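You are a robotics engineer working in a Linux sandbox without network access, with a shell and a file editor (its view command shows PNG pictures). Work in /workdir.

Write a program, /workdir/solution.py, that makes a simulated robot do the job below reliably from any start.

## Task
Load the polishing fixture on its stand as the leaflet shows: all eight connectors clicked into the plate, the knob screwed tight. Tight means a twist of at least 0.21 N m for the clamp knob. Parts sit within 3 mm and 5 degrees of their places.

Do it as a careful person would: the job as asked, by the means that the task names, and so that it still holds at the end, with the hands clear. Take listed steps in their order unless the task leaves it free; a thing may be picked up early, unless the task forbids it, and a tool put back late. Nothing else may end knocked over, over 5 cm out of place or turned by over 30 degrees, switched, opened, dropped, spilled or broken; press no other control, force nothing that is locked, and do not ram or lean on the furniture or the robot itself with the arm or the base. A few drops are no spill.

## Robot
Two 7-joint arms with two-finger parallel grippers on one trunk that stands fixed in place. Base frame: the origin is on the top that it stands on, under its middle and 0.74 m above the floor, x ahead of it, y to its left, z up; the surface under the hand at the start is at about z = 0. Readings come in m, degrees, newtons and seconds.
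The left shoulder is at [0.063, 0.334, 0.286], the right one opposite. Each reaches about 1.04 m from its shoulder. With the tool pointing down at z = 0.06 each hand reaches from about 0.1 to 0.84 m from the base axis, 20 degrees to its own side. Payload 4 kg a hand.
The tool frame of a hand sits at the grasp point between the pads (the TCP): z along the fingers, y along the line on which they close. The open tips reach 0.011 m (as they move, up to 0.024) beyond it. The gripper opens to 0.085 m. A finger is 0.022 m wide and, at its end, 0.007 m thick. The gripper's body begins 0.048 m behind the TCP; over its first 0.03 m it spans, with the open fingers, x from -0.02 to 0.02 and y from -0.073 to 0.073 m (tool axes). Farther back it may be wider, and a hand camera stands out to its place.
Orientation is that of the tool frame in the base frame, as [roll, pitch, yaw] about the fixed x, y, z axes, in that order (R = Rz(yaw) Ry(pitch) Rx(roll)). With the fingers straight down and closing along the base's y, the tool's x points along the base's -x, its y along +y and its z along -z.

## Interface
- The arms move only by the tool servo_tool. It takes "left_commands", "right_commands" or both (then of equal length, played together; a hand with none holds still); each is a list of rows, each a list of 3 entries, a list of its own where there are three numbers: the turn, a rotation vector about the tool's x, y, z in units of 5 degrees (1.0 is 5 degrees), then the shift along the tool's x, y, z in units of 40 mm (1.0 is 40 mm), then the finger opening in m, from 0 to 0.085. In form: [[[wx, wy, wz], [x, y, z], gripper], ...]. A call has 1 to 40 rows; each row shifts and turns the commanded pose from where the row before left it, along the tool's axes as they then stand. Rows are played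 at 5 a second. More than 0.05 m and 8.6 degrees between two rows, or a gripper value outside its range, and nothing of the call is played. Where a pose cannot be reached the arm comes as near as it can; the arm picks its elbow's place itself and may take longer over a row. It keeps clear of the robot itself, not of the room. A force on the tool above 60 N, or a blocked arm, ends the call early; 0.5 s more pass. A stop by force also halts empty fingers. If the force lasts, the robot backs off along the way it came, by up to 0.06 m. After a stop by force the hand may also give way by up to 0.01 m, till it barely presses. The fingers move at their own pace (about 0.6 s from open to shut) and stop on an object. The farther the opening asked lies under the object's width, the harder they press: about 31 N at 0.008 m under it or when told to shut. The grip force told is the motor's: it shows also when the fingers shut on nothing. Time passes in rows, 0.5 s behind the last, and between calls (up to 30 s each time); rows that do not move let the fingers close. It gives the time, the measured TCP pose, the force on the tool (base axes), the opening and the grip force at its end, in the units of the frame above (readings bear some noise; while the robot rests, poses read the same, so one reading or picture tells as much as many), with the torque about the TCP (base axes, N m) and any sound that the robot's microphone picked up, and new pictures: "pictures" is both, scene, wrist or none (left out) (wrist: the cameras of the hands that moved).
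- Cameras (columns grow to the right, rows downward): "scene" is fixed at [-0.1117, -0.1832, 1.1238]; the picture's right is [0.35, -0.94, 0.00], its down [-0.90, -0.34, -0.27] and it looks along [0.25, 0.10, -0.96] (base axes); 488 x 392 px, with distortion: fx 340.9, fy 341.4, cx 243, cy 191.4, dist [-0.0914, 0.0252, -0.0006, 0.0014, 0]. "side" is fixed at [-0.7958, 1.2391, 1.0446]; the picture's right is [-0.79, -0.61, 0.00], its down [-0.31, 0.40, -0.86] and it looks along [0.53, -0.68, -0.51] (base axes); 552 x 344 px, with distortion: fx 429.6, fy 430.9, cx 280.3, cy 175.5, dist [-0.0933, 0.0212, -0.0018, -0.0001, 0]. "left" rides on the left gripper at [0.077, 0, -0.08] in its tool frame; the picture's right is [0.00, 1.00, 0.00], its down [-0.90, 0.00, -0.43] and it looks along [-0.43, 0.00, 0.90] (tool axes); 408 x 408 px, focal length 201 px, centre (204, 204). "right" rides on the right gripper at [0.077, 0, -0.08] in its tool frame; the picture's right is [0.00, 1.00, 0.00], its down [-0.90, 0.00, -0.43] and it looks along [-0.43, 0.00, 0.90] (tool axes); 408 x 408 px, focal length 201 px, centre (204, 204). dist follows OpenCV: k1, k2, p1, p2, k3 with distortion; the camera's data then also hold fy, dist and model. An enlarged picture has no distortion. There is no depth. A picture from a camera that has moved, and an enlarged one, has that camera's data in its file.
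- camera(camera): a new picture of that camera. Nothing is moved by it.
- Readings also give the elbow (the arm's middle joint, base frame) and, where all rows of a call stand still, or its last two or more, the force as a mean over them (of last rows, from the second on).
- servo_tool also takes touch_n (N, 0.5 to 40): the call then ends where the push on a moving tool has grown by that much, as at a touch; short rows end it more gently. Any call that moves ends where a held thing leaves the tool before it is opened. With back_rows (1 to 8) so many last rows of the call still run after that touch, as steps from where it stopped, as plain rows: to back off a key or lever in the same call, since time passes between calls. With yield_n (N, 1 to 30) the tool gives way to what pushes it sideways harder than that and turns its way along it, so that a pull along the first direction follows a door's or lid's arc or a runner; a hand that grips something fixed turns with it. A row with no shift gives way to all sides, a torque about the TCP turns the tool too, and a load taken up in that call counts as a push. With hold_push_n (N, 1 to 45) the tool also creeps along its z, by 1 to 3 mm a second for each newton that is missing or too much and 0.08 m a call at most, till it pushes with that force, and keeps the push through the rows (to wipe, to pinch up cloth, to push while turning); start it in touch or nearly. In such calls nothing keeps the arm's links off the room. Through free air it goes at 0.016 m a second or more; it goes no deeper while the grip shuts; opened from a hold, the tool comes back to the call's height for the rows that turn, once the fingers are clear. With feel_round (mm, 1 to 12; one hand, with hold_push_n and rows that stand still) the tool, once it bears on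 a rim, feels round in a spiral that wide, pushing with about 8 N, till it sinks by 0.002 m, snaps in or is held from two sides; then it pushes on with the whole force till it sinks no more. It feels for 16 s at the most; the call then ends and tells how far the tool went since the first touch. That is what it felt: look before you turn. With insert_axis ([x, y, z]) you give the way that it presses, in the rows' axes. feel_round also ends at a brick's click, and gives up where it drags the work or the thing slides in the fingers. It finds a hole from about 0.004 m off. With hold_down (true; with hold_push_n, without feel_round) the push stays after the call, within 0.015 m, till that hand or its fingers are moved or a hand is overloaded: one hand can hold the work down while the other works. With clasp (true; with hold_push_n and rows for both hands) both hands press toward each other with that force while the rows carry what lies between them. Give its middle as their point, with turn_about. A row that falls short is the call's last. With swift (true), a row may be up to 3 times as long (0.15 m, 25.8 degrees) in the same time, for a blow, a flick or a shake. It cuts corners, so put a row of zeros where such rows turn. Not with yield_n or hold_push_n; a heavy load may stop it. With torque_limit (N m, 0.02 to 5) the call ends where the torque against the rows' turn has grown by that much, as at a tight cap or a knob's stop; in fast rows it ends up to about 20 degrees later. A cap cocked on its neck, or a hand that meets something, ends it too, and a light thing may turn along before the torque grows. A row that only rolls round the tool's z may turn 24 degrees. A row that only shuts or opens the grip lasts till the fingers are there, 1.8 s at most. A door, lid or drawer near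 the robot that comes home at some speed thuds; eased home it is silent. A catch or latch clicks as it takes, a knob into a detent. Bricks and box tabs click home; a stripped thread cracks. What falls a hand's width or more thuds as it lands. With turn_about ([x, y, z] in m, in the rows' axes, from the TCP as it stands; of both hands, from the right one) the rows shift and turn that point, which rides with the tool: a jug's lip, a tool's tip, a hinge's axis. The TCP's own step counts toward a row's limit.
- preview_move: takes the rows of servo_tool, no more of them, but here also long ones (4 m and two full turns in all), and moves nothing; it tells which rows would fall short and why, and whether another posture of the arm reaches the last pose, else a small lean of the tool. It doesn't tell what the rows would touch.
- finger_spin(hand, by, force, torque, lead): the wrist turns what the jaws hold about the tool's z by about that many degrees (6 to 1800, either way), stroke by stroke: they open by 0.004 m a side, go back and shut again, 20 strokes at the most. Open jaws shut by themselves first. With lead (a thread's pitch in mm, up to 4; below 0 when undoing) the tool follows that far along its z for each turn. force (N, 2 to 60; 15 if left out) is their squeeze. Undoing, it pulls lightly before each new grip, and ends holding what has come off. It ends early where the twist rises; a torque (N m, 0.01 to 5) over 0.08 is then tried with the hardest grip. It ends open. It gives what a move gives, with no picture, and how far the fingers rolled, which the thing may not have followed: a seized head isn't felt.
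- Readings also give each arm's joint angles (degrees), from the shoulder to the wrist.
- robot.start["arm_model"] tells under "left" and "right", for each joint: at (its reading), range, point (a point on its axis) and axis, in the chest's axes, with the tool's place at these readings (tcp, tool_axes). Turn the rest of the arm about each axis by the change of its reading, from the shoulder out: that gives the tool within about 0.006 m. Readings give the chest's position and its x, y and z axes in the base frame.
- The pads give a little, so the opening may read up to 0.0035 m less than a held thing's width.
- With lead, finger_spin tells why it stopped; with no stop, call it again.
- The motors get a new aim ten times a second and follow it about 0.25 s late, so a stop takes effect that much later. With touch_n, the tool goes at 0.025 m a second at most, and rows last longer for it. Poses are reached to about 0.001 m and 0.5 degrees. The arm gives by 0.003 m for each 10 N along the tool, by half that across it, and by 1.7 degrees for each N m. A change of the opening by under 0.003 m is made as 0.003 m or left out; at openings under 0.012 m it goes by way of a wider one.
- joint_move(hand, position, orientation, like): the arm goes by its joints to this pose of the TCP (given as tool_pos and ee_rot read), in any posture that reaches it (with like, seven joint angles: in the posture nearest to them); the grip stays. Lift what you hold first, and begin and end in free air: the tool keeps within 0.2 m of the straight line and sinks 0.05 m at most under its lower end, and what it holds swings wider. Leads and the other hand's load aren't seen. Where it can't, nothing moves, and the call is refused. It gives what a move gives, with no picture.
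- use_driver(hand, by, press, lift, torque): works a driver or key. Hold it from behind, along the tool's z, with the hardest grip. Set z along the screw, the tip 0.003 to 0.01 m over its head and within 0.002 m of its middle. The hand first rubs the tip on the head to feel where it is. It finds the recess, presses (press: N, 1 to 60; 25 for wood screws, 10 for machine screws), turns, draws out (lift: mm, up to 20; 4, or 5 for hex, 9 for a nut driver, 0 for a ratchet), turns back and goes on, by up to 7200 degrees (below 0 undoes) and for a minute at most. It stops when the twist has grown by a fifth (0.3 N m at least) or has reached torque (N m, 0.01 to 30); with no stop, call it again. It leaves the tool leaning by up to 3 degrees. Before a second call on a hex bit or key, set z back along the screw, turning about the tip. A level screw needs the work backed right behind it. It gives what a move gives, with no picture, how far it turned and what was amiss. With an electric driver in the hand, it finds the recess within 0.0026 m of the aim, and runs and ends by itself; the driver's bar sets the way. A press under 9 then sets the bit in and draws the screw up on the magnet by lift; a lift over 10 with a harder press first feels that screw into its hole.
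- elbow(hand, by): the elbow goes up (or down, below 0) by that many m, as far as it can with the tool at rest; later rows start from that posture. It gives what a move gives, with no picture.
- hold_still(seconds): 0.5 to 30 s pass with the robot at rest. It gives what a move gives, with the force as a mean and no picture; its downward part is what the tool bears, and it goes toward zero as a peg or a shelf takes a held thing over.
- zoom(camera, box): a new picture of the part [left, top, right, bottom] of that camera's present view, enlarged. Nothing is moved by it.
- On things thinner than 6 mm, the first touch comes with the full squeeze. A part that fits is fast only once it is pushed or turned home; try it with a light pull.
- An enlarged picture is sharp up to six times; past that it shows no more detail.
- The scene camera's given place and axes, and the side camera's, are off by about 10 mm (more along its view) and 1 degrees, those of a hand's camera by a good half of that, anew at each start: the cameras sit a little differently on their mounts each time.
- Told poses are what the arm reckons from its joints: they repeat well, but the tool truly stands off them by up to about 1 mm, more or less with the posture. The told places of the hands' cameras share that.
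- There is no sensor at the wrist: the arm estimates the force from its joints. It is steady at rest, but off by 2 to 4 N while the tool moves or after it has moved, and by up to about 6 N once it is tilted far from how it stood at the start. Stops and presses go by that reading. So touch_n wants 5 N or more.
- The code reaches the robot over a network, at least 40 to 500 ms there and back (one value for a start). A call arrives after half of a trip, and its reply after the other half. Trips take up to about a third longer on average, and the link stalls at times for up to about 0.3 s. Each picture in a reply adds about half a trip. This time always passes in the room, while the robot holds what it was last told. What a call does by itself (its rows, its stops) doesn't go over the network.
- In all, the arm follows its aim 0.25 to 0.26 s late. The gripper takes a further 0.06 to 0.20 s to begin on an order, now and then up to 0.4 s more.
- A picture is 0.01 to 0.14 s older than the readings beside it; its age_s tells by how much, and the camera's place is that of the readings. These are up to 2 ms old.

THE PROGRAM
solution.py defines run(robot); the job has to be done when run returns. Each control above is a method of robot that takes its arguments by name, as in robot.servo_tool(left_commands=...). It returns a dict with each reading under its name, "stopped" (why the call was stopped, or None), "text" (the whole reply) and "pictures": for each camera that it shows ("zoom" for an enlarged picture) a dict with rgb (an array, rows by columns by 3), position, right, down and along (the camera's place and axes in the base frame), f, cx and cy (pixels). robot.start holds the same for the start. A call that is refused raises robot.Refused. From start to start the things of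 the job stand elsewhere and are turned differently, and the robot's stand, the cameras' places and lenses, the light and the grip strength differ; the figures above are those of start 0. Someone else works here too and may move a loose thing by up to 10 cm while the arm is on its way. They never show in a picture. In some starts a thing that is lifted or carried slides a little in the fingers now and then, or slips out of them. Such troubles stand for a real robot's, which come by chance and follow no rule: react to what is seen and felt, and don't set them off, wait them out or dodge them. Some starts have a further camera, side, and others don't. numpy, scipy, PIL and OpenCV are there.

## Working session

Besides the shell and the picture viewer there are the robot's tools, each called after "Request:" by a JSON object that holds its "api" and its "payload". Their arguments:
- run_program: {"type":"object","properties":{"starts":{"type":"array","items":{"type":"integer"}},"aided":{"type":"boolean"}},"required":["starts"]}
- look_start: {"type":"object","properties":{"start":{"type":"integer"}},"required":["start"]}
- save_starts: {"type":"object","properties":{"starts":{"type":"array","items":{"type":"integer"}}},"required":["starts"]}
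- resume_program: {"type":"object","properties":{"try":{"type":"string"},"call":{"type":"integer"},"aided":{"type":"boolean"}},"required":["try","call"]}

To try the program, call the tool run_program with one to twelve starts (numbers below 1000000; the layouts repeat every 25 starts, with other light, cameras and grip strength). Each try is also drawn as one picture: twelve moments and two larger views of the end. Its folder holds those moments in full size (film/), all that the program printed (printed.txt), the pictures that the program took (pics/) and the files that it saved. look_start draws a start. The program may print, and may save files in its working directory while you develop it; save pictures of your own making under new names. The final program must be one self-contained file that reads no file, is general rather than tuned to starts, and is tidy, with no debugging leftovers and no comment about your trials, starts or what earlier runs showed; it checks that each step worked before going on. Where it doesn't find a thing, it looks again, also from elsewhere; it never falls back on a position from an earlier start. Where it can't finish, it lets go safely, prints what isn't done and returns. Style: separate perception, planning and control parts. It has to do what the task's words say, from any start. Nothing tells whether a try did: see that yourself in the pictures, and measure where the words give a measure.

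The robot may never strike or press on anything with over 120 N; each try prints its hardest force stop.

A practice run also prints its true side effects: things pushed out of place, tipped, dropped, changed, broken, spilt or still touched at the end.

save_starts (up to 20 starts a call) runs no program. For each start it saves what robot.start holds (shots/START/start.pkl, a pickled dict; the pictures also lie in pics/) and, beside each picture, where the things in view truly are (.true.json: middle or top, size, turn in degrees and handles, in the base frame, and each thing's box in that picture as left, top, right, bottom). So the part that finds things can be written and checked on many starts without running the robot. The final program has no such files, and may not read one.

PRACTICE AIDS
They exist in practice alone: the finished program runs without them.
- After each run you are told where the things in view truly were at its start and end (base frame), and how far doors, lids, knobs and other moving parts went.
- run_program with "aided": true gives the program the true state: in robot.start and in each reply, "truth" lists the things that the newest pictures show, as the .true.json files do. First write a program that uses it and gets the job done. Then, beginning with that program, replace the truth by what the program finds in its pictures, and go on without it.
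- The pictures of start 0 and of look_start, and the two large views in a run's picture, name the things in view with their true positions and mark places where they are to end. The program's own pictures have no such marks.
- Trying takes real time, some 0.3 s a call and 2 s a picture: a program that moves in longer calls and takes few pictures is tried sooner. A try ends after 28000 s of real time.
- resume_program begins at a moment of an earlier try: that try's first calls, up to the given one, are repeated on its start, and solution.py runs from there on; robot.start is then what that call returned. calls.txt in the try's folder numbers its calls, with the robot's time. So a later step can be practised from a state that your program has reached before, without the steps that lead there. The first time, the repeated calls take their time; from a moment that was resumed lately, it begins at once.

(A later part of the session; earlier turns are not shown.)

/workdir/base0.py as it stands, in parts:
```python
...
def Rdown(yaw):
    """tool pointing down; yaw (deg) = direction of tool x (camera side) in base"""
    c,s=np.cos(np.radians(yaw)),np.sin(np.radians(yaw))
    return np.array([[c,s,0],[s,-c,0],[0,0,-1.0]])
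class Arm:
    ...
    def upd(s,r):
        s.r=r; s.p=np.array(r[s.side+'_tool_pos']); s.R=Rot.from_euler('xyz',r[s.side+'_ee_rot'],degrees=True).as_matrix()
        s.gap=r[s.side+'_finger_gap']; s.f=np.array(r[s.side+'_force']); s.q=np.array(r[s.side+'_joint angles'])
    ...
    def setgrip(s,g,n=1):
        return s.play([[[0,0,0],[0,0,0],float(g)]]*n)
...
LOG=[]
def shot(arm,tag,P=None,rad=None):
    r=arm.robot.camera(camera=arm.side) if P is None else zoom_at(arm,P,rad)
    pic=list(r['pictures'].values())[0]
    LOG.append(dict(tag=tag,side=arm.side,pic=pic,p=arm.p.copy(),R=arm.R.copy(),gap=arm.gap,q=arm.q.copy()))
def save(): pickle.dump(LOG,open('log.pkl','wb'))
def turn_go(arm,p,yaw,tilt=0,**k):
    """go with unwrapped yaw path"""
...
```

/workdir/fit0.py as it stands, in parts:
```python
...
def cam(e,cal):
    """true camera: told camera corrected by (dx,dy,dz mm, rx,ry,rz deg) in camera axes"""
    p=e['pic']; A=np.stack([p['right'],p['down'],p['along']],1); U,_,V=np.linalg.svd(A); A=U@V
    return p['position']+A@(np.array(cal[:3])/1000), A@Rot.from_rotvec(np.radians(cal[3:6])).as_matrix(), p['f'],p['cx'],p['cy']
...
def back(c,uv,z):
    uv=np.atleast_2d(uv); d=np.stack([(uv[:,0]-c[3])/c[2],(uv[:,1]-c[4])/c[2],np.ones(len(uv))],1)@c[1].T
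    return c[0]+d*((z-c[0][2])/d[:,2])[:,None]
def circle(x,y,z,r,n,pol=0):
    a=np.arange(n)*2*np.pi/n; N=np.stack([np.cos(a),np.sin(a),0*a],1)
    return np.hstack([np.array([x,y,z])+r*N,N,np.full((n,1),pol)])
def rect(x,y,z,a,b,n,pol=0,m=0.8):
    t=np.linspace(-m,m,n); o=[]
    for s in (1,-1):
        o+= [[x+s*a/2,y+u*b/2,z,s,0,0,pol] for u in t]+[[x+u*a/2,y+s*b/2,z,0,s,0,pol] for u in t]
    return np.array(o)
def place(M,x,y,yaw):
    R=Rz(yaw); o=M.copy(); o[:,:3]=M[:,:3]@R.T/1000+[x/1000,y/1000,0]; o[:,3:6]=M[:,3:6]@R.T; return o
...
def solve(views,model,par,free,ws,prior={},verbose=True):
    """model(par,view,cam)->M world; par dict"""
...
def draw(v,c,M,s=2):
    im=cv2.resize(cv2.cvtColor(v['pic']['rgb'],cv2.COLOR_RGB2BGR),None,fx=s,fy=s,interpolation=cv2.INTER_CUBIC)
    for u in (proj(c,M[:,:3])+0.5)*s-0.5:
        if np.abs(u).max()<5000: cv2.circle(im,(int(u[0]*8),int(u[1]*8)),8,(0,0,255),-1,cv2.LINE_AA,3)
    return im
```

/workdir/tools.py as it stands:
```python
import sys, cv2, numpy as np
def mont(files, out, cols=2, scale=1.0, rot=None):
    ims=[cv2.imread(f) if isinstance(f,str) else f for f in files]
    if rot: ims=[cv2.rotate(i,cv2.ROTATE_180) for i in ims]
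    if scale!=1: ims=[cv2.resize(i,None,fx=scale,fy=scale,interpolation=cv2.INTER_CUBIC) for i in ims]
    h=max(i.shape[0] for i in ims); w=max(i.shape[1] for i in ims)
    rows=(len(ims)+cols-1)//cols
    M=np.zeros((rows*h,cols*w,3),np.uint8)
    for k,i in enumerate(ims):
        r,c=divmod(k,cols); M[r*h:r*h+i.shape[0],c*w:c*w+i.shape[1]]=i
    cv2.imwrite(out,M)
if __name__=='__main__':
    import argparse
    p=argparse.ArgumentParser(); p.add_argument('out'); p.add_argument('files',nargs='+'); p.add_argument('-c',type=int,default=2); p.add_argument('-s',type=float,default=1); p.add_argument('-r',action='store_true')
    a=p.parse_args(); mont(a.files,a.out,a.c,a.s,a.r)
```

```bash
cd /workdir; cat > m1.py <<'EOF'
from fit0 import *
from tools import mont
L=pickle.load(open('runs/004_start0/log.pkl','rb'))
V=[e for e in L if e['tag'] in('plate',)]
def fl(M,f): return np.hstack([M,np.full((len(M),1),f)])
def model(p,v):
    o=[fl(circle(0,0,p['zt'],p['R'],60),-1)]
    for k in range(8):
        a=np.radians(22.5+45*k); x,y=p['rs']*np.cos(a),p['rs']*np.sin(a)
        o+=[fl(rect(x,y,p['zt'],p['a'],p['b'],4,1),1),fl(rect(x,y,p['zs'],p['a'],p['b'],4,1),-1)]
    for s in (1,-1): o.append(fl(circle(s*p['hd'],0,p['zt'],p['hr'],14,1),0))
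    return place(np.vstack(o),p['x'],p['y'],p['yaw'])
par=dict(x=220.5,y=239.5,yaw=32,zt=12,R=65,rs=48,a=15.5,b=14.5,zs=13.5,hd=25,hr=4.5,pp=0,**{'c%d'%i:0 for i in range(6)})
C=['c%d'%i for i in range(6)]
pr={k:(0,5 if i<3 else .6) for i,k in enumerate(C)}
par,_=solve(V[:6],model,par,['x','y','yaw']+C,[12,8,5],pr)
par,_=solve(V,model,par,['x','y','yaw','zt','zs','R','a','b','hd','hr']+C,[6,4,3],pr)
par,cs=solve(V,model,par,['x','y','yaw','zt','zs','R','a','b','hd','hr','rs','pp']+C,[3,2],pr)
vs=['v%d%s'%(k,a) for k in range(len(V)) for a in 'xyz']
par.update({k:0 for k in vs}); pr.update({k:(0,.1) for k in vs})
par,cs=solve(V,model,par,['x','y','yaw','zt','zs','R','a','b','hd','hr','rs','pp']+C+vs,[2,2],pr)
pickle.dump(par,open('par0.pkl','wb'))
mont([draw(V[k],cs[k],model(par,V[k])) for k in (5,7)],'v/a.png')
EOF
time python3 m1.py
```

```text
mad [0.29, 0.31, 0.3, 0.44, 0.29, 0.39]
{'x': 222.1, 'y': 239.44, 'yaw': 31.83, 'c0': 0.91, 'c1': -0.67, 'c2': 1.02, 'c3': 0.6, 'c4': -0.33, 'c5': -0.56}
mad [0.1, 0.25, 0.1, 0.13, 0.07, 0.21, 0.39, 0.33]
{'x': 222.05, 'y': 239.43, 'yaw': 31.83, 'zt': 10.18, 'zs': 13.09, 'R': 64.9, 'a': 15.24, 'b': 14.22, 'hd': 25.98, 'hr': 4.59, 'c0': 0.78, 'c1': -1.4, 'c2': 2.55, 'c3': 0.58, 'c4': -0.31, 'c5': -0.56}
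mad [0.11, 0.23, 0.11, 0.1, 0.09, 0.12, 0.36, 0.36]
{'x': 222.04, 'y': 239.44, 'yaw': 31.86, 'zt': 10.14, 'zs': 13.03, 'R': 64.63, 'a': 15.19, 'b': 14.17, 'hd': 25.88, 'hr': 4.57, 'rs': 47.79, 'pp': -0.61, 'c0': 0.63, 'c1': -1.86, 'c2': 3.7, 'c3': 0.56, 'c4': -0.32, 'c5': -0.58}
mad [0.1, 0.07, 0.07, 0.07, 0.07, 0.08, 0.09, 0.09]
{'x': 222.02, 'y': 239.46, 'yaw': 32.0, 'zt': 10.24, 'zs': 13.1, 'R': 64.8, 'a': 15.23, 'b': 14.22, 'hd': 25.95, 'hr': 4.58, 'rs': 47.93, 'pp': 0.05, 'c0': 0.8, 'c1': -1.74, 'c2': 2.86, 'c3': 0.51, 'c4': -0.29, 'c5': -0.72, 'v0x': -0.01, 'v0y': 0.03, 'v0z': 0.02, 'v1x': -0.14, 'v1y': -0.03, 'v1z': -0.07, 'v2x': -0.04, 'v2y': 0.04, 'v2z': 0.18, 'v3x': 0.01, 'v3y': -0.0, 'v3z': -0.03, 'v4x': 0.09, 'v4y': -0.02, 'v4z': -0.03, 'v5x': -0.22, 'v5y': -0.01, 'v5z': -0.07, 'v6x': 0.34, 'v6y': 0.02, 'v6z': 0.29, 'v7x': 0.17, 'v7y': -0.02, 'v7z': 0.21}
real	0m6.630s
user	0m10.840s
sys	0m0.079s
```

View /workdir/v/a.png

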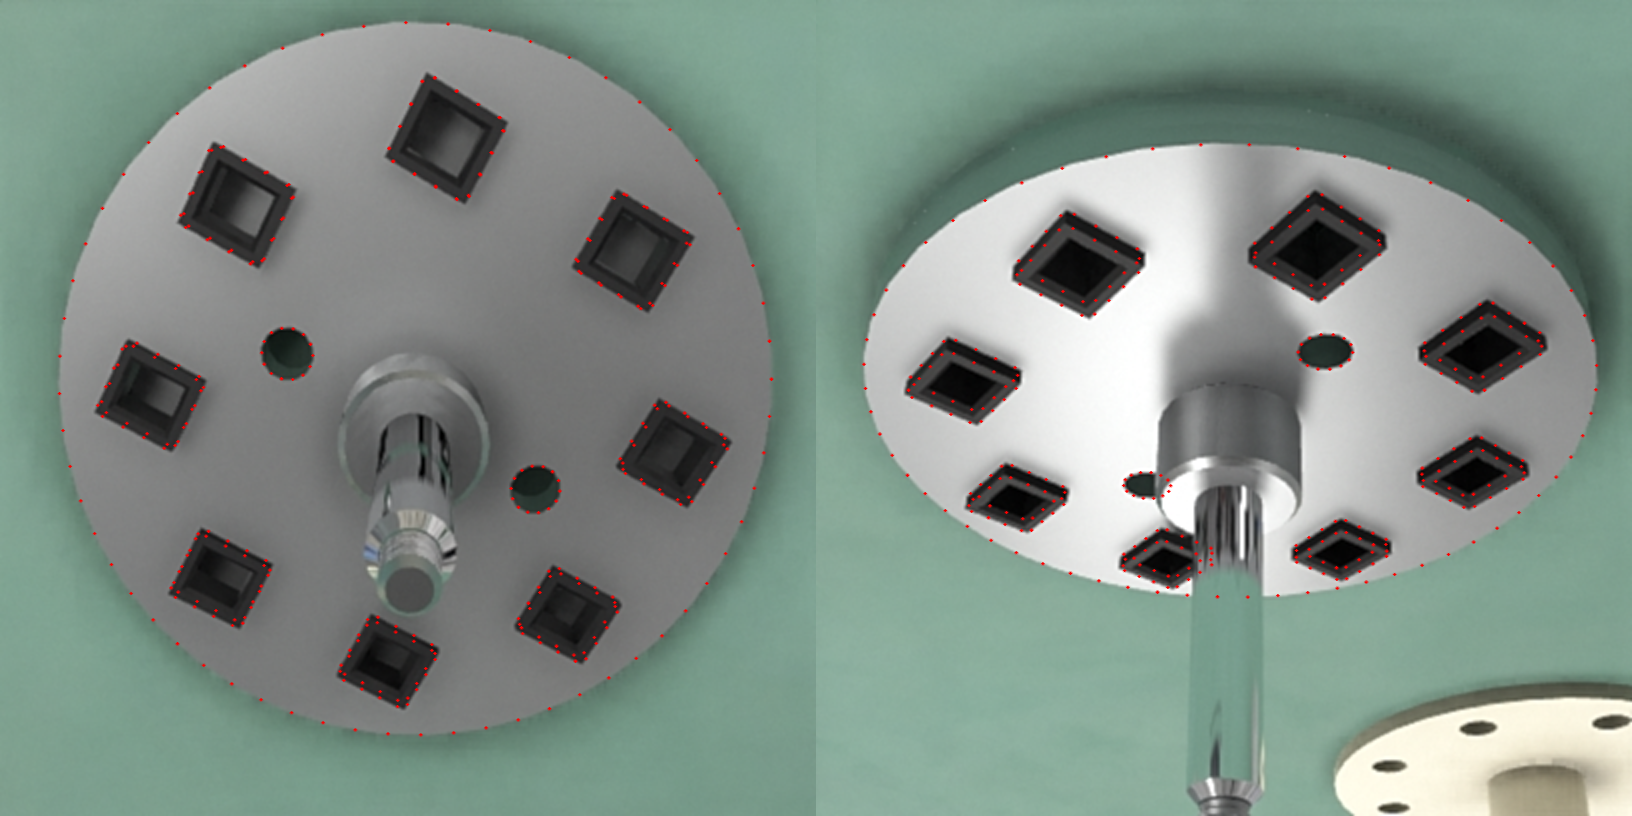

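```bash
cd /workdir; cat > m2.py <<'EOF'
from fit0 import *
from tools import mont
L=pickle.load(open('runs/004_start0/log.pkl','rb'))
exec(open('m1.py').read().split("par=dict")[0].split("V=[e")[1].join(["V=[e",""]))
par=pickle.load(open('par0.pkl','rb')); C=['c%d'%i for i in range(6)]
vs=['v%d%s'%(k,a) for k in range(len(V)) for a in 'xyz']
pr={k:(0,.1) for k in vs}; par.update(pp=-0.5,rs=48,zt=10,zs=13)
par,cs=solve(V,model,par,['x','y','yaw','R','a','b','hd','hr']+C+vs,[2,2],pr)
base={k:par[k] for k in C+['pp']}; pickle.dump(base,open('cal0.pkl','wb'))
def sub(idx,model,p0,stages,show):
    V=[L[i] for i in idx]; p=dict(base,**p0)
    vs=['v%d%s'%(k,a) for k in range(len(V)) for a in 'xyz']; p.update({k:0 for k in vs}); pr={k:(0,.05) for k in vs}
    for free,ws in stages[:-1]: p,cs=solve(V,model,p,free,ws,verbose=False)
    free,ws=stages[-1]; p,cs=solve(V,model,p,free+vs,ws,pr,verbose=False); print({k:round(float(p[k]),2) for k in free})
    return [draw(V[k],cs[k],model(p,V[k]),1.5) for k in show]
ims=[]
def post(p,v): return place(np.vstack([fl(circle(0,0,p['z1'],p['r1'],30),0),fl(circle(0,0,10,p['r0'],30),1),fl(circle(0,0,p['z2'],p['r2'],30),1),fl(circle(0,0,p['z3'],p['r3'],30),1),fl(circle(0,0,p['z4'],p['r4'],30),0)]),p['x'],p['y'],0)
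ims+=sub([7,12,13,14,15],post,dict(x=par['x'],y=par['y'],z1=28,r1=11,r0=12,z2=81,r2=6,z3=83,r3=4,z4=95,r4=2.8),[(['z1','r1','r0','z2','z3','z4','r4'],[8,5]),(['z1','r1','r0','z2','r2','z3','r3','z4','r4'],[3,2])],[0,1,3])
def guide(p,v):
    o=[fl(circle(0,0,p['zt'],p['R'],60),-1),fl(circle(0,0,p['zh'],p['rh'],30),0),fl(circle(0,0,p['zh'],p['ri'],20,1),0),fl(circle(0,0,0,p['R'],60),1)]
    for k in range(8):
        a=np.radians(22.5+45*k); o.append(fl(circle(p['rs']*np.cos(a),p['rs']*np.sin(a),p['zt'],p['hr'],12,1),0))
    return place(np.vstack(o),p['x'],p['y'],p['yaw'])
ims+=sub([16,18,20,19,21],guide,dict(x=197.5,y=452.5,yaw=-12,zt=4,R=62,zh=29,rh=15,ri=6.6,rs=48,hr=5.2),[(['x','y','yaw','zt','hr'],[6,4]),(['x','y','yaw','zt','R','zh','rh','ri','rs','hr'],[4,3,2])],[1,4])
c=cam(L[22],[base[k] for k in C]); print(back(c,np.array([[155,45],[369,45],[348,318],[185,318.]]),0.008)*1000, back(c,np.array([[260,160],[262,259.]]),0.045)*1000)
mont(ims,'v/a.png',3)
EOF
time python3 m2.py
```

```text
mad [0.11, 0.07, 0.07, 0.07, 0.07, 0.08, 0.09, 0.13]
{'x': 222.03, 'y': 239.46, 'yaw': 32.02, 'R': 64.92, 'a': 15.22, 'b': 14.2, 'hd': 25.99, 'hr': 4.58, 'c0': 0.72, 'c1': -1.69, 'c2': 2.57, 'c3': 0.56, 'c4': -0.31, 'c5': -0.74, 'v0x': -0.01, 'v0y': 0.03, 'v0z': -0.07, 'v1x': -0.13, 'v1y': -0.02, 'v1z': -0.19, 'v2x': -0.02, 'v2y': 0.05, 'v2z': 0.06, 'v3x': 0.02, 'v3y': 0.01, 'v3z': -0.14, 'v4x': 0.04, 'v4y': -0.04, 'v4z': 0.04, 'v5x': -0.23, 'v5y': 0.01, 'v5z': -0.27, 'v6x': 0.37, 'v6y': 0.01, 'v6z': 0.14, 'v7x': 0.17, 'v7y': -0.05, 'v7z': 0.06}
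{'z1': 27.48, 'r1': 11.78, 'r0': 12.05, 'z2': 80.84, 'r2': 6.0, 'z3': 82.93, 'r3': 4.18, 'z4': 93.84, 'r4': 2.97}
{'x': 198.07, 'y': 452.95, 'yaw': -11.47, 'zt': 4.84, 'R': 61.65, 'zh': 28.5, 'rh': 14.79, 'ri': 6.55, 'rs': 47.75, 'hr': 5.26}
[[271.8642178  -77.93057839   8.        ]
 [165.08666008 -78.333343     8.        ]
 [151.47299939  75.57282773   8.        ]
 [259.43784285  76.83640384   8.        ]] [[220.33486719 -27.20015882  45.        ]
 [216.21630452  21.74081595  45.        ]]
real	0m5.631s
user	0m8.512s
sys	0m0.078s
```

View /workdir/v/a.png

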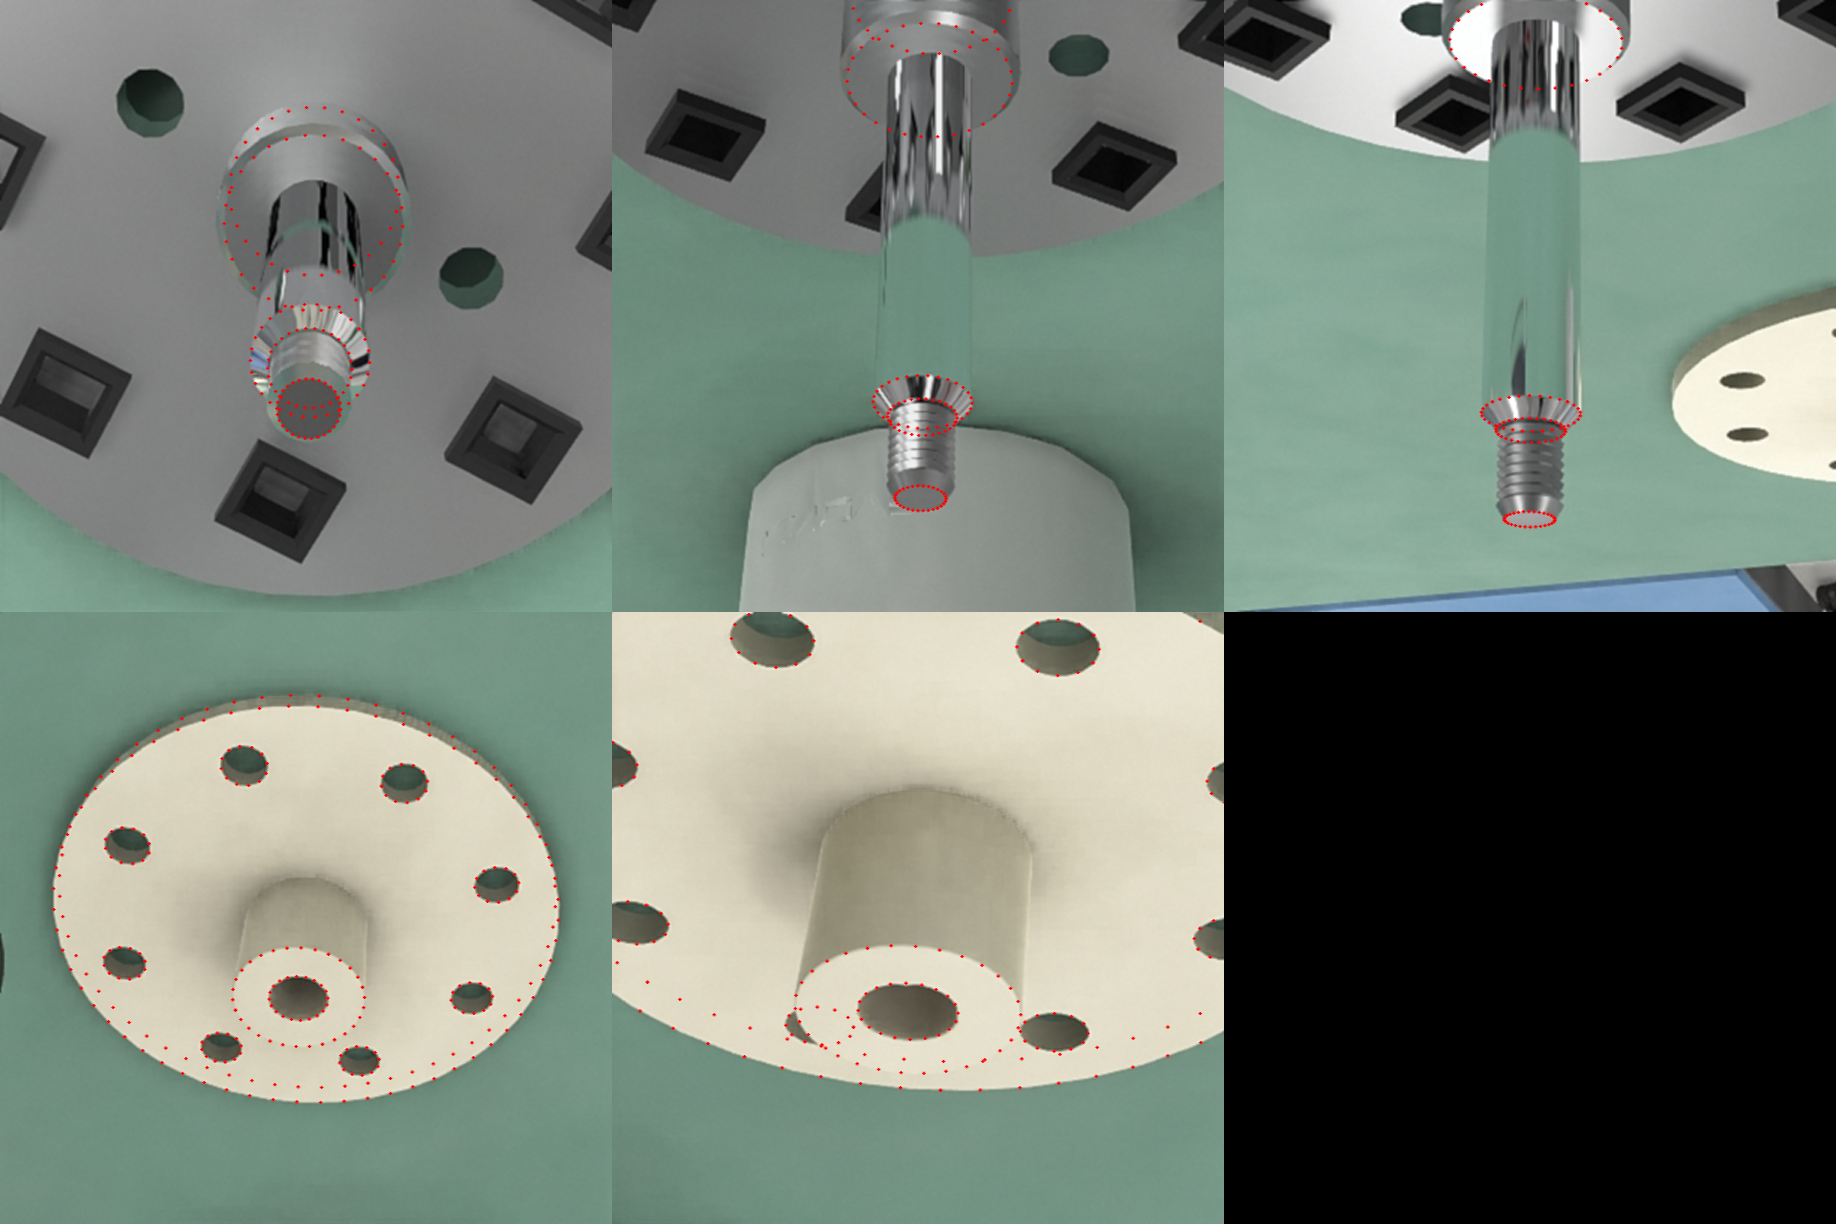

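```bash
cd /workdir; cat > m3.py <<'EOF'
from fit0 import *
from tools import mont
L=pickle.load(open('runs/004_start0/log.pkl','rb')); C=['c%d'%i for i in range(6)]
base=pickle.load(open('cal0.pkl','rb'))
def fl(M,f): return np.hstack([M,np.full((len(M),1),f)])
def sub(idx,model,p0,stages,show):
    V=[L[i] for i in idx]; p=dict(base,**p0)
    vs=['v%d%s'%(k,a) for k in range(len(V)) for a in 'xyz']; p.update({k:0 for k in vs}); pr={k:(0,.05) for k in vs}
    for free,ws in stages[:-1]: p,cs=solve(V,model,p,free,ws,verbose=False)
    free,ws=stages[-1]; p,cs=solve(V,model,p,free+vs,ws,pr,verbose=False); print({k:round(float(p[k]),2) for k in free})
    return [draw(V[k],cs[k],model(p,V[k]),1.2) for k in show]
def tri(obs):
    A=np.zeros((3,3)); b=np.zeros(3)
    for i,uv in obs:
        c=cam(L[i],[base[k] for k in C]); d=c[1]@np.array([(uv[0]-c[3])/c[2],(uv[1]-c[4])/c[2],1]); d/=np.linalg.norm(d); M=np.eye(3)-np.outer(d,d); A+=M; b+=M@c[0]
    return np.linalg.solve(A,b)*1000
def m(x,y,col,row,s=367/408): return ((x-col*367)/s,(y-row*367)/s)
print('pin',tri([(23,m(142,1189,0,3)),(25,m(807,1352,2,3)),(27,m(1546,1355,4,3))]),tri([(23,m(145,1416,0,3)),(25,m(1027,1355,2,3)),(27,m(1762,1356,4,3))]))
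print('corner',tri([(22,m(1607-367*0+-65,773,4,2)),(24,m(424,1212,1,3)),(26,m(1145,1203,3,3))]))
ims=[]
def poly(z,r,n=16,k=3):
    o=[]
    for i in range(n):
        a=2*np.pi*(i+.5)/n; N=np.array([np.cos(a),np.sin(a),0]); T=np.array([-N[1],N[0],0])
        for u in np.linspace(-.6,.6,k): o.append(list(N*r*np.cos(np.pi/n)+T*u*r*np.sin(np.pi/n)+[0,0,z])+list(N)+[0])
    return np.array(o)
def stand(p,v):
    o=[fl(rect(0,0,p['zb'],p['a'],p['b'],12,1,.9),-1),fl(rect(0,0,0,p['a'],p['b'],12,1,.9),1),fl(poly(p['zp'],p['rp']),0)]
    for s in (1,-1): o.append(fl(circle(s*26,0,p['zn'],p['rn'],12),0))
    return place(np.vstack(o),p['x'],p['y'],p['yaw'])
if __name__=='__main__':
    ims+=sub([22,23,24,25,26,27],stand,dict(x=218,y=-2,yaw=-85,zb=7,a=150,b=110,zp=32,rp=35,zn=41,rn=2.7),[(['x','y','yaw','zb','zp','rp','a','b'],[14,10,6]),(['x','y','yaw','zb','zp','rp','a','b','zn','rn'],[4,3,2])],[0,1,4,5])
    def holder(p,v):
        o=[fl(rect(0,0,p['zb'],170,44,12,1,.9),-1),fl(rect(0,0,0,170,44,12,1,.9),1)]
        for k in (-1.5,-.5,.5,1.5): o+=[fl(rect(k*p['d'],0,p['zs'],p['a'],p['b'],5,-1),0),fl(circle(k*p['d'],0,p['zc'],p['rc'],8),0)]
        return place(np.vstack(o),p['x'],p['y'],p['yaw'])
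    ims+=sub([33,34,36,37,38,40,42,43],holder,dict(x=218,y=-194,yaw=-86,zb=8,d=42,zs=17,a=16,b=15,zc=63,rc=1.5),[(['x','y','yaw','zb','zs','a','b'],[10,6,4]),(['x','y','yaw','zb','zs','a','b','d','zc','rc'],[4,3,2])],[0,1,3,5])
    def knob(p,v): return place(np.vstack([fl(circle(0,0,p['z1'],p['r1'],30),0),fl(circle(0,0,0,p['r0'],40),1),fl(circle(0,0,p['z2'],p['r0'],40),-1)]),p['x'],p['y'],0)
    ims+=sub([29,31],knob,dict(x=122,y=-59,z1=18,r1=13,r0=16,z2=12),[(['x','y'],[10,6]),(['x','y','r1','r0','z2'],[4,3])],[0,1])
    def ring(p,v): return place(np.vstack([fl(circle(0,0,14,p['r1'],40),0),fl(circle(0,0,14,p['r0'],30),0)]),p['x'],p['y'],0)
    ims+=sub([46],ring,dict(x=12,y=-189,r1=21,r0=6.5),[(['x','y'],[12,6]),(['x','y','r1','r0'],[4,3])],[0])
    mont(ims,'v/a.png',4)
EOF
time python3 m3.py
```

```text
pin [255.5820413  -25.6190558   38.02839184] [255.65007018  26.1926937   37.53125447]
corner [246.52435972 -87.00170311 -14.82798778]
{'x': 218.0, 'y': -2.0, 'yaw': -85.0, 'zb': 7.0, 'zp': 32.0, 'rp': 35.0, 'a': 150.0, 'b': 110.0, 'zn': 41.0, 'rn': 2.7}
{'x': 218.46, 'y': -193.41, 'yaw': -86.21, 'zb': 5.36, 'zs': 15.88, 'a': 16.78, 'b': 15.77, 'd': 42.0, 'zc': 61.83, 'rc': 1.78}
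{'x': 121.48, 'y': -58.74, 'r1': 12.94, 'r0': 15.69, 'z2': 12.68}
{'x': 11.69, 'y': -189.03, 'r1': 20.73, 'r0': 6.73}
real	0m5.659s
user	0m8.496s
sys	0m0.085s
```

View /workdir/v/a.png

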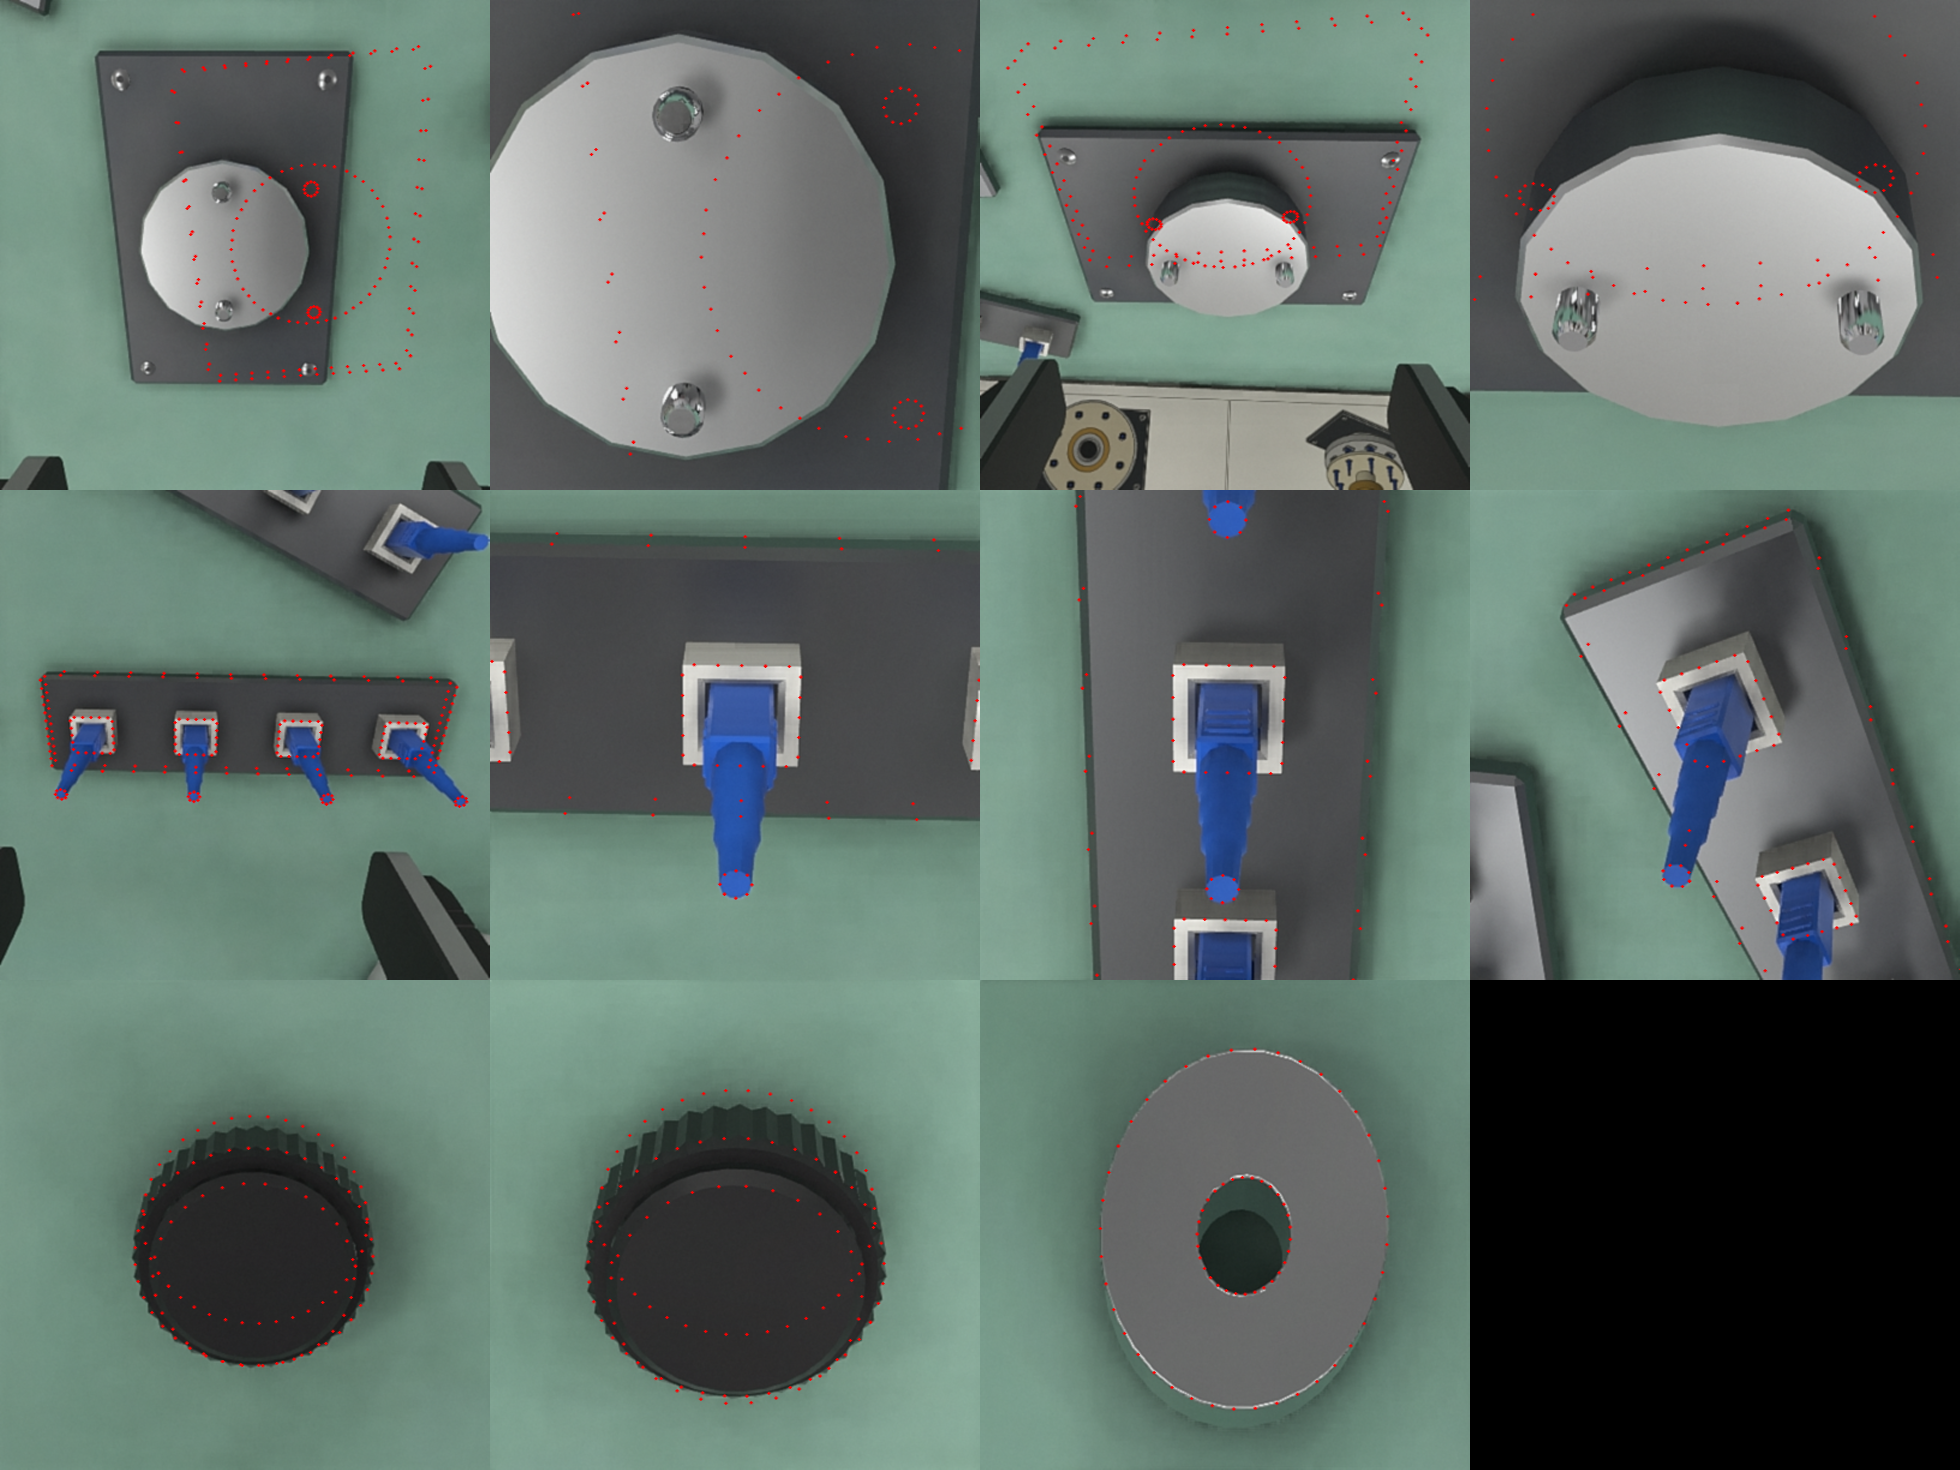

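```bash
cd /workdir; cat > m4.py <<'EOF'
from m3 import *
def stand(p,v):
    o=[fl(rect(0,0,p['zb'],p['a'],p['b'],12,1,.9),-1),fl(rect(0,0,p['z0'],p['a'],p['b'],12,1,.9),1),fl(poly(p['zp'],p['rp']),0)]
    for s in (1,-1): o.append(fl(circle(s*26,0,p['zn'],p['rn'],12),0))
    return place(np.vstack(o),p['x'],p['y'],p['yaw'])
ims=sub([22,23,24,25,26,27],stand,dict(x=255.6,y=0.3,yaw=-90,zb=7,z0=0,a=150,b=110,zp=30,rp=35,zn=38,rn=2.7),[(['zb','zp','rp','a','b'],[14,10,6]),(['x','y','yaw','zb','z0','zp','rp','a','b','zn','rn'],[4,3,2])],[0,1,4,5])
def knob(p,v): return place(np.vstack([fl(circle(0,0,p['z1'],p['r1'],30),-1),fl(circle(0,0,p['z0'],p['r0'],40),1)]),p['x'],p['y'],0)
ims+=sub([29,31],knob,dict(x=122,y=-59,z1=18,r1=13.5,r0=16,z0=1),[(['x','y','z0'],[8,6]),(['x','y','r1','r0','z0'],[4,3])],[0,1])
def conn(p,v):
    o=[]
    for k in (-1.5,-.5,.5,1.5): o+=[fl(rect(k*42,0,p['zs'],p['a'],p['b'],5,-1),0),fl(rect(k*42,0,p['zt'],p['ca'],p['cb'],5,0),0),fl(rect(k*42,0,p['zs'],p['ia'],p['ib'],5,1),0),fl(rect(k*42,0,p['zf'],p['a'],p['b'],5,-1),1)]
    return place(np.vstack(o),p['x'],p['y'],p['yaw'])
ims+=sub([34,35,37,38,39,40,41,42],conn,dict(x=218.46,y=-193.41,yaw=-86.21,zs=15.9,a=16.8,b=15.8,zt=34,ca=9,cb=8,ia=12,ib=11,zf=7),[(['zt','ia','ib','zf'],[8,5]),(['x','y','zs','a','b','zt','ca','cb','ia','ib','zf'],[3,2])],[1,6])
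mont(ims,'v/a.png',4)
EOF
time python3 m4.py
```

```text
pin [255.5820413  -25.6190558   38.02839184] [255.65007018  26.1926937   37.53125447]
corner [246.52435972 -87.00170311 -14.82798778]
{'x': 255.71, 'y': 0.24, 'yaw': -89.86, 'zb': 6.57, 'z0': -2.18, 'zp': 28.85, 'rp': 36.9, 'a': -15386588.25, 'b': 110.11, 'zn': 38.41, 'rn': 3.03}
{'x': 123.42, 'y': -57.18, 'r1': 14.9, 'r0': 15.64, 'z0': 11.18}
{'x': 218.54, 'y': -193.37, 'zs': 16.06, 'a': 16.73, 'b': 15.73, 'zt': 31.37, 'ca': 9.04, 'cb': 8.03, 'ia': 12.52, 'ib': 11.51, 'zf': 7.11}
real	0m8.098s
user	0m10.374s
sys	0m0.090s
```

View /workdir/v/a.png

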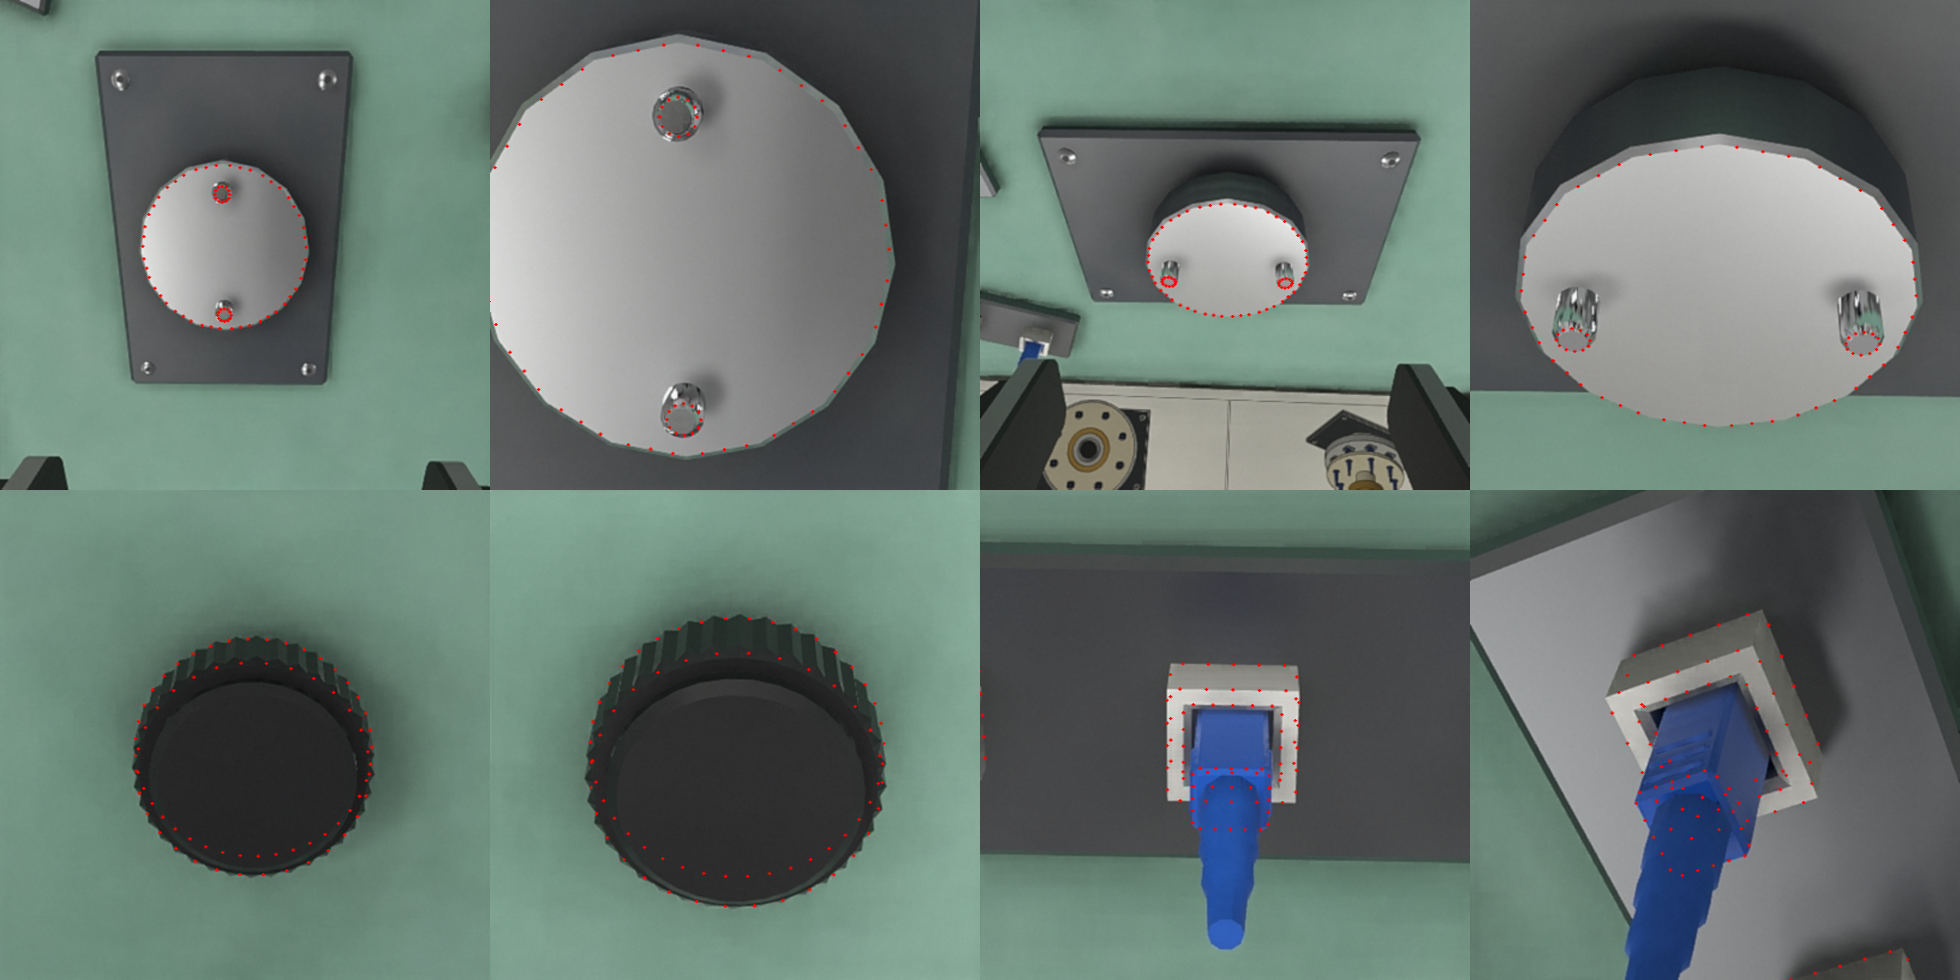

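```bash
cd /workdir
cat > exp.py <<'EOF'
def run(robot):
    L=Arm(robot,'left'); Rr=Arm(robot,'right')
    def pv(arm,wps):
        rows=arm.rows(wps,step=0.3,ang=60)
        try:
            r=robot.preview_move(**{arm.side+'_commands':rows}); print('PREVIEW',arm.side,[np.round(w[0],3) for w in wps],{k:v for k,v in r.items() if k!='pictures'})
        except robot.Refused as e: print('refused',e)
    pv(Rr,[([0.2,-0.2,0.3],Rdown(120)),([0.011,-0.189,0.2],Rdown(100)),([0.011,-0.189,0.012],Rdown(100))])
    pv(L,[([0.2,-0.1,0.3],Rdown(250)),([0.011,-0.189,0.2],Rdown(270)),([0.011,-0.189,0.012],Rdown(270))])
    pv(L,[([0.2,0.1,0.3],Rdown(250)),([0.05,0.0,0.3],Rdown(270))])
    pv(L,[([0.3,0.1,0.3],Rdown(250))])
    turn_go(L,[0.30,0.10,0.30],270)
    # right camera looks horizontally at the left gripper
    def lookR(campos,target):
        al=np.array(target,float)-campos; al/=np.linalg.norm(al); ri=np.cross(al,[0,0,1.]); ri/=np.linalg.norm(ri); ri=-ri; dn=np.cross(al,ri)
        A=np.stack([ri,dn,al],1); At=np.stack([[0,1,0],[-0.9026,0,-0.4305],[-0.4305,0,0.9026]],1); R=A@At.T
        return np.array(campos)-R@[0.077,0,-0.08],R
    p,R=lookR(np.array([0.30,-0.25,0.36]),[0.30,0.10,0.36])
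    r=robot.joint_move(hand='right',position=list(p),orientation=list(Rot.from_matrix(R).as_euler('xyz',degrees=True))); Rr.upd(r); print(r['text'])
    def pic(tag):
        shot(Rr,tag,L.p+[0,0,0.08],0.15); LOG[-1].update(Lp=L.p.copy(),LR=L.R.copy(),Lgap=L.gap)
    pic('front85'); L.setgrip(0.02,4); pic('front20'); L.setgrip(0.0,4); pic('front0')
    turn_go(L,[0.30,0.10,0.30],360); pic('side0'); shot(Rr,'full')
    r=robot.camera(camera='side'); r=robot.zoom(camera='side',box=[220,0,420,230])
    L.setgrip(0.085,4)
    turn_go(L,[0.33,0.25,0.35],330)
    for cp in ([0.30,-0.25,0.40],[0.28,0.0,0.45]):
        p,R=lookR(np.array(cp),[0.0,0.0,0.25])
        try:
            r=robot.joint_move(hand='right',position=list(p),orientation=list(Rot.from_matrix(R).as_euler('xyz',degrees=True))); Rr.upd(r); shot(Rr,'mast')
        except robot.Refused as e: print('refused',e)
    save()
EOF
cat base0.py exp.py > solution.py
```

```text
(no output)
```

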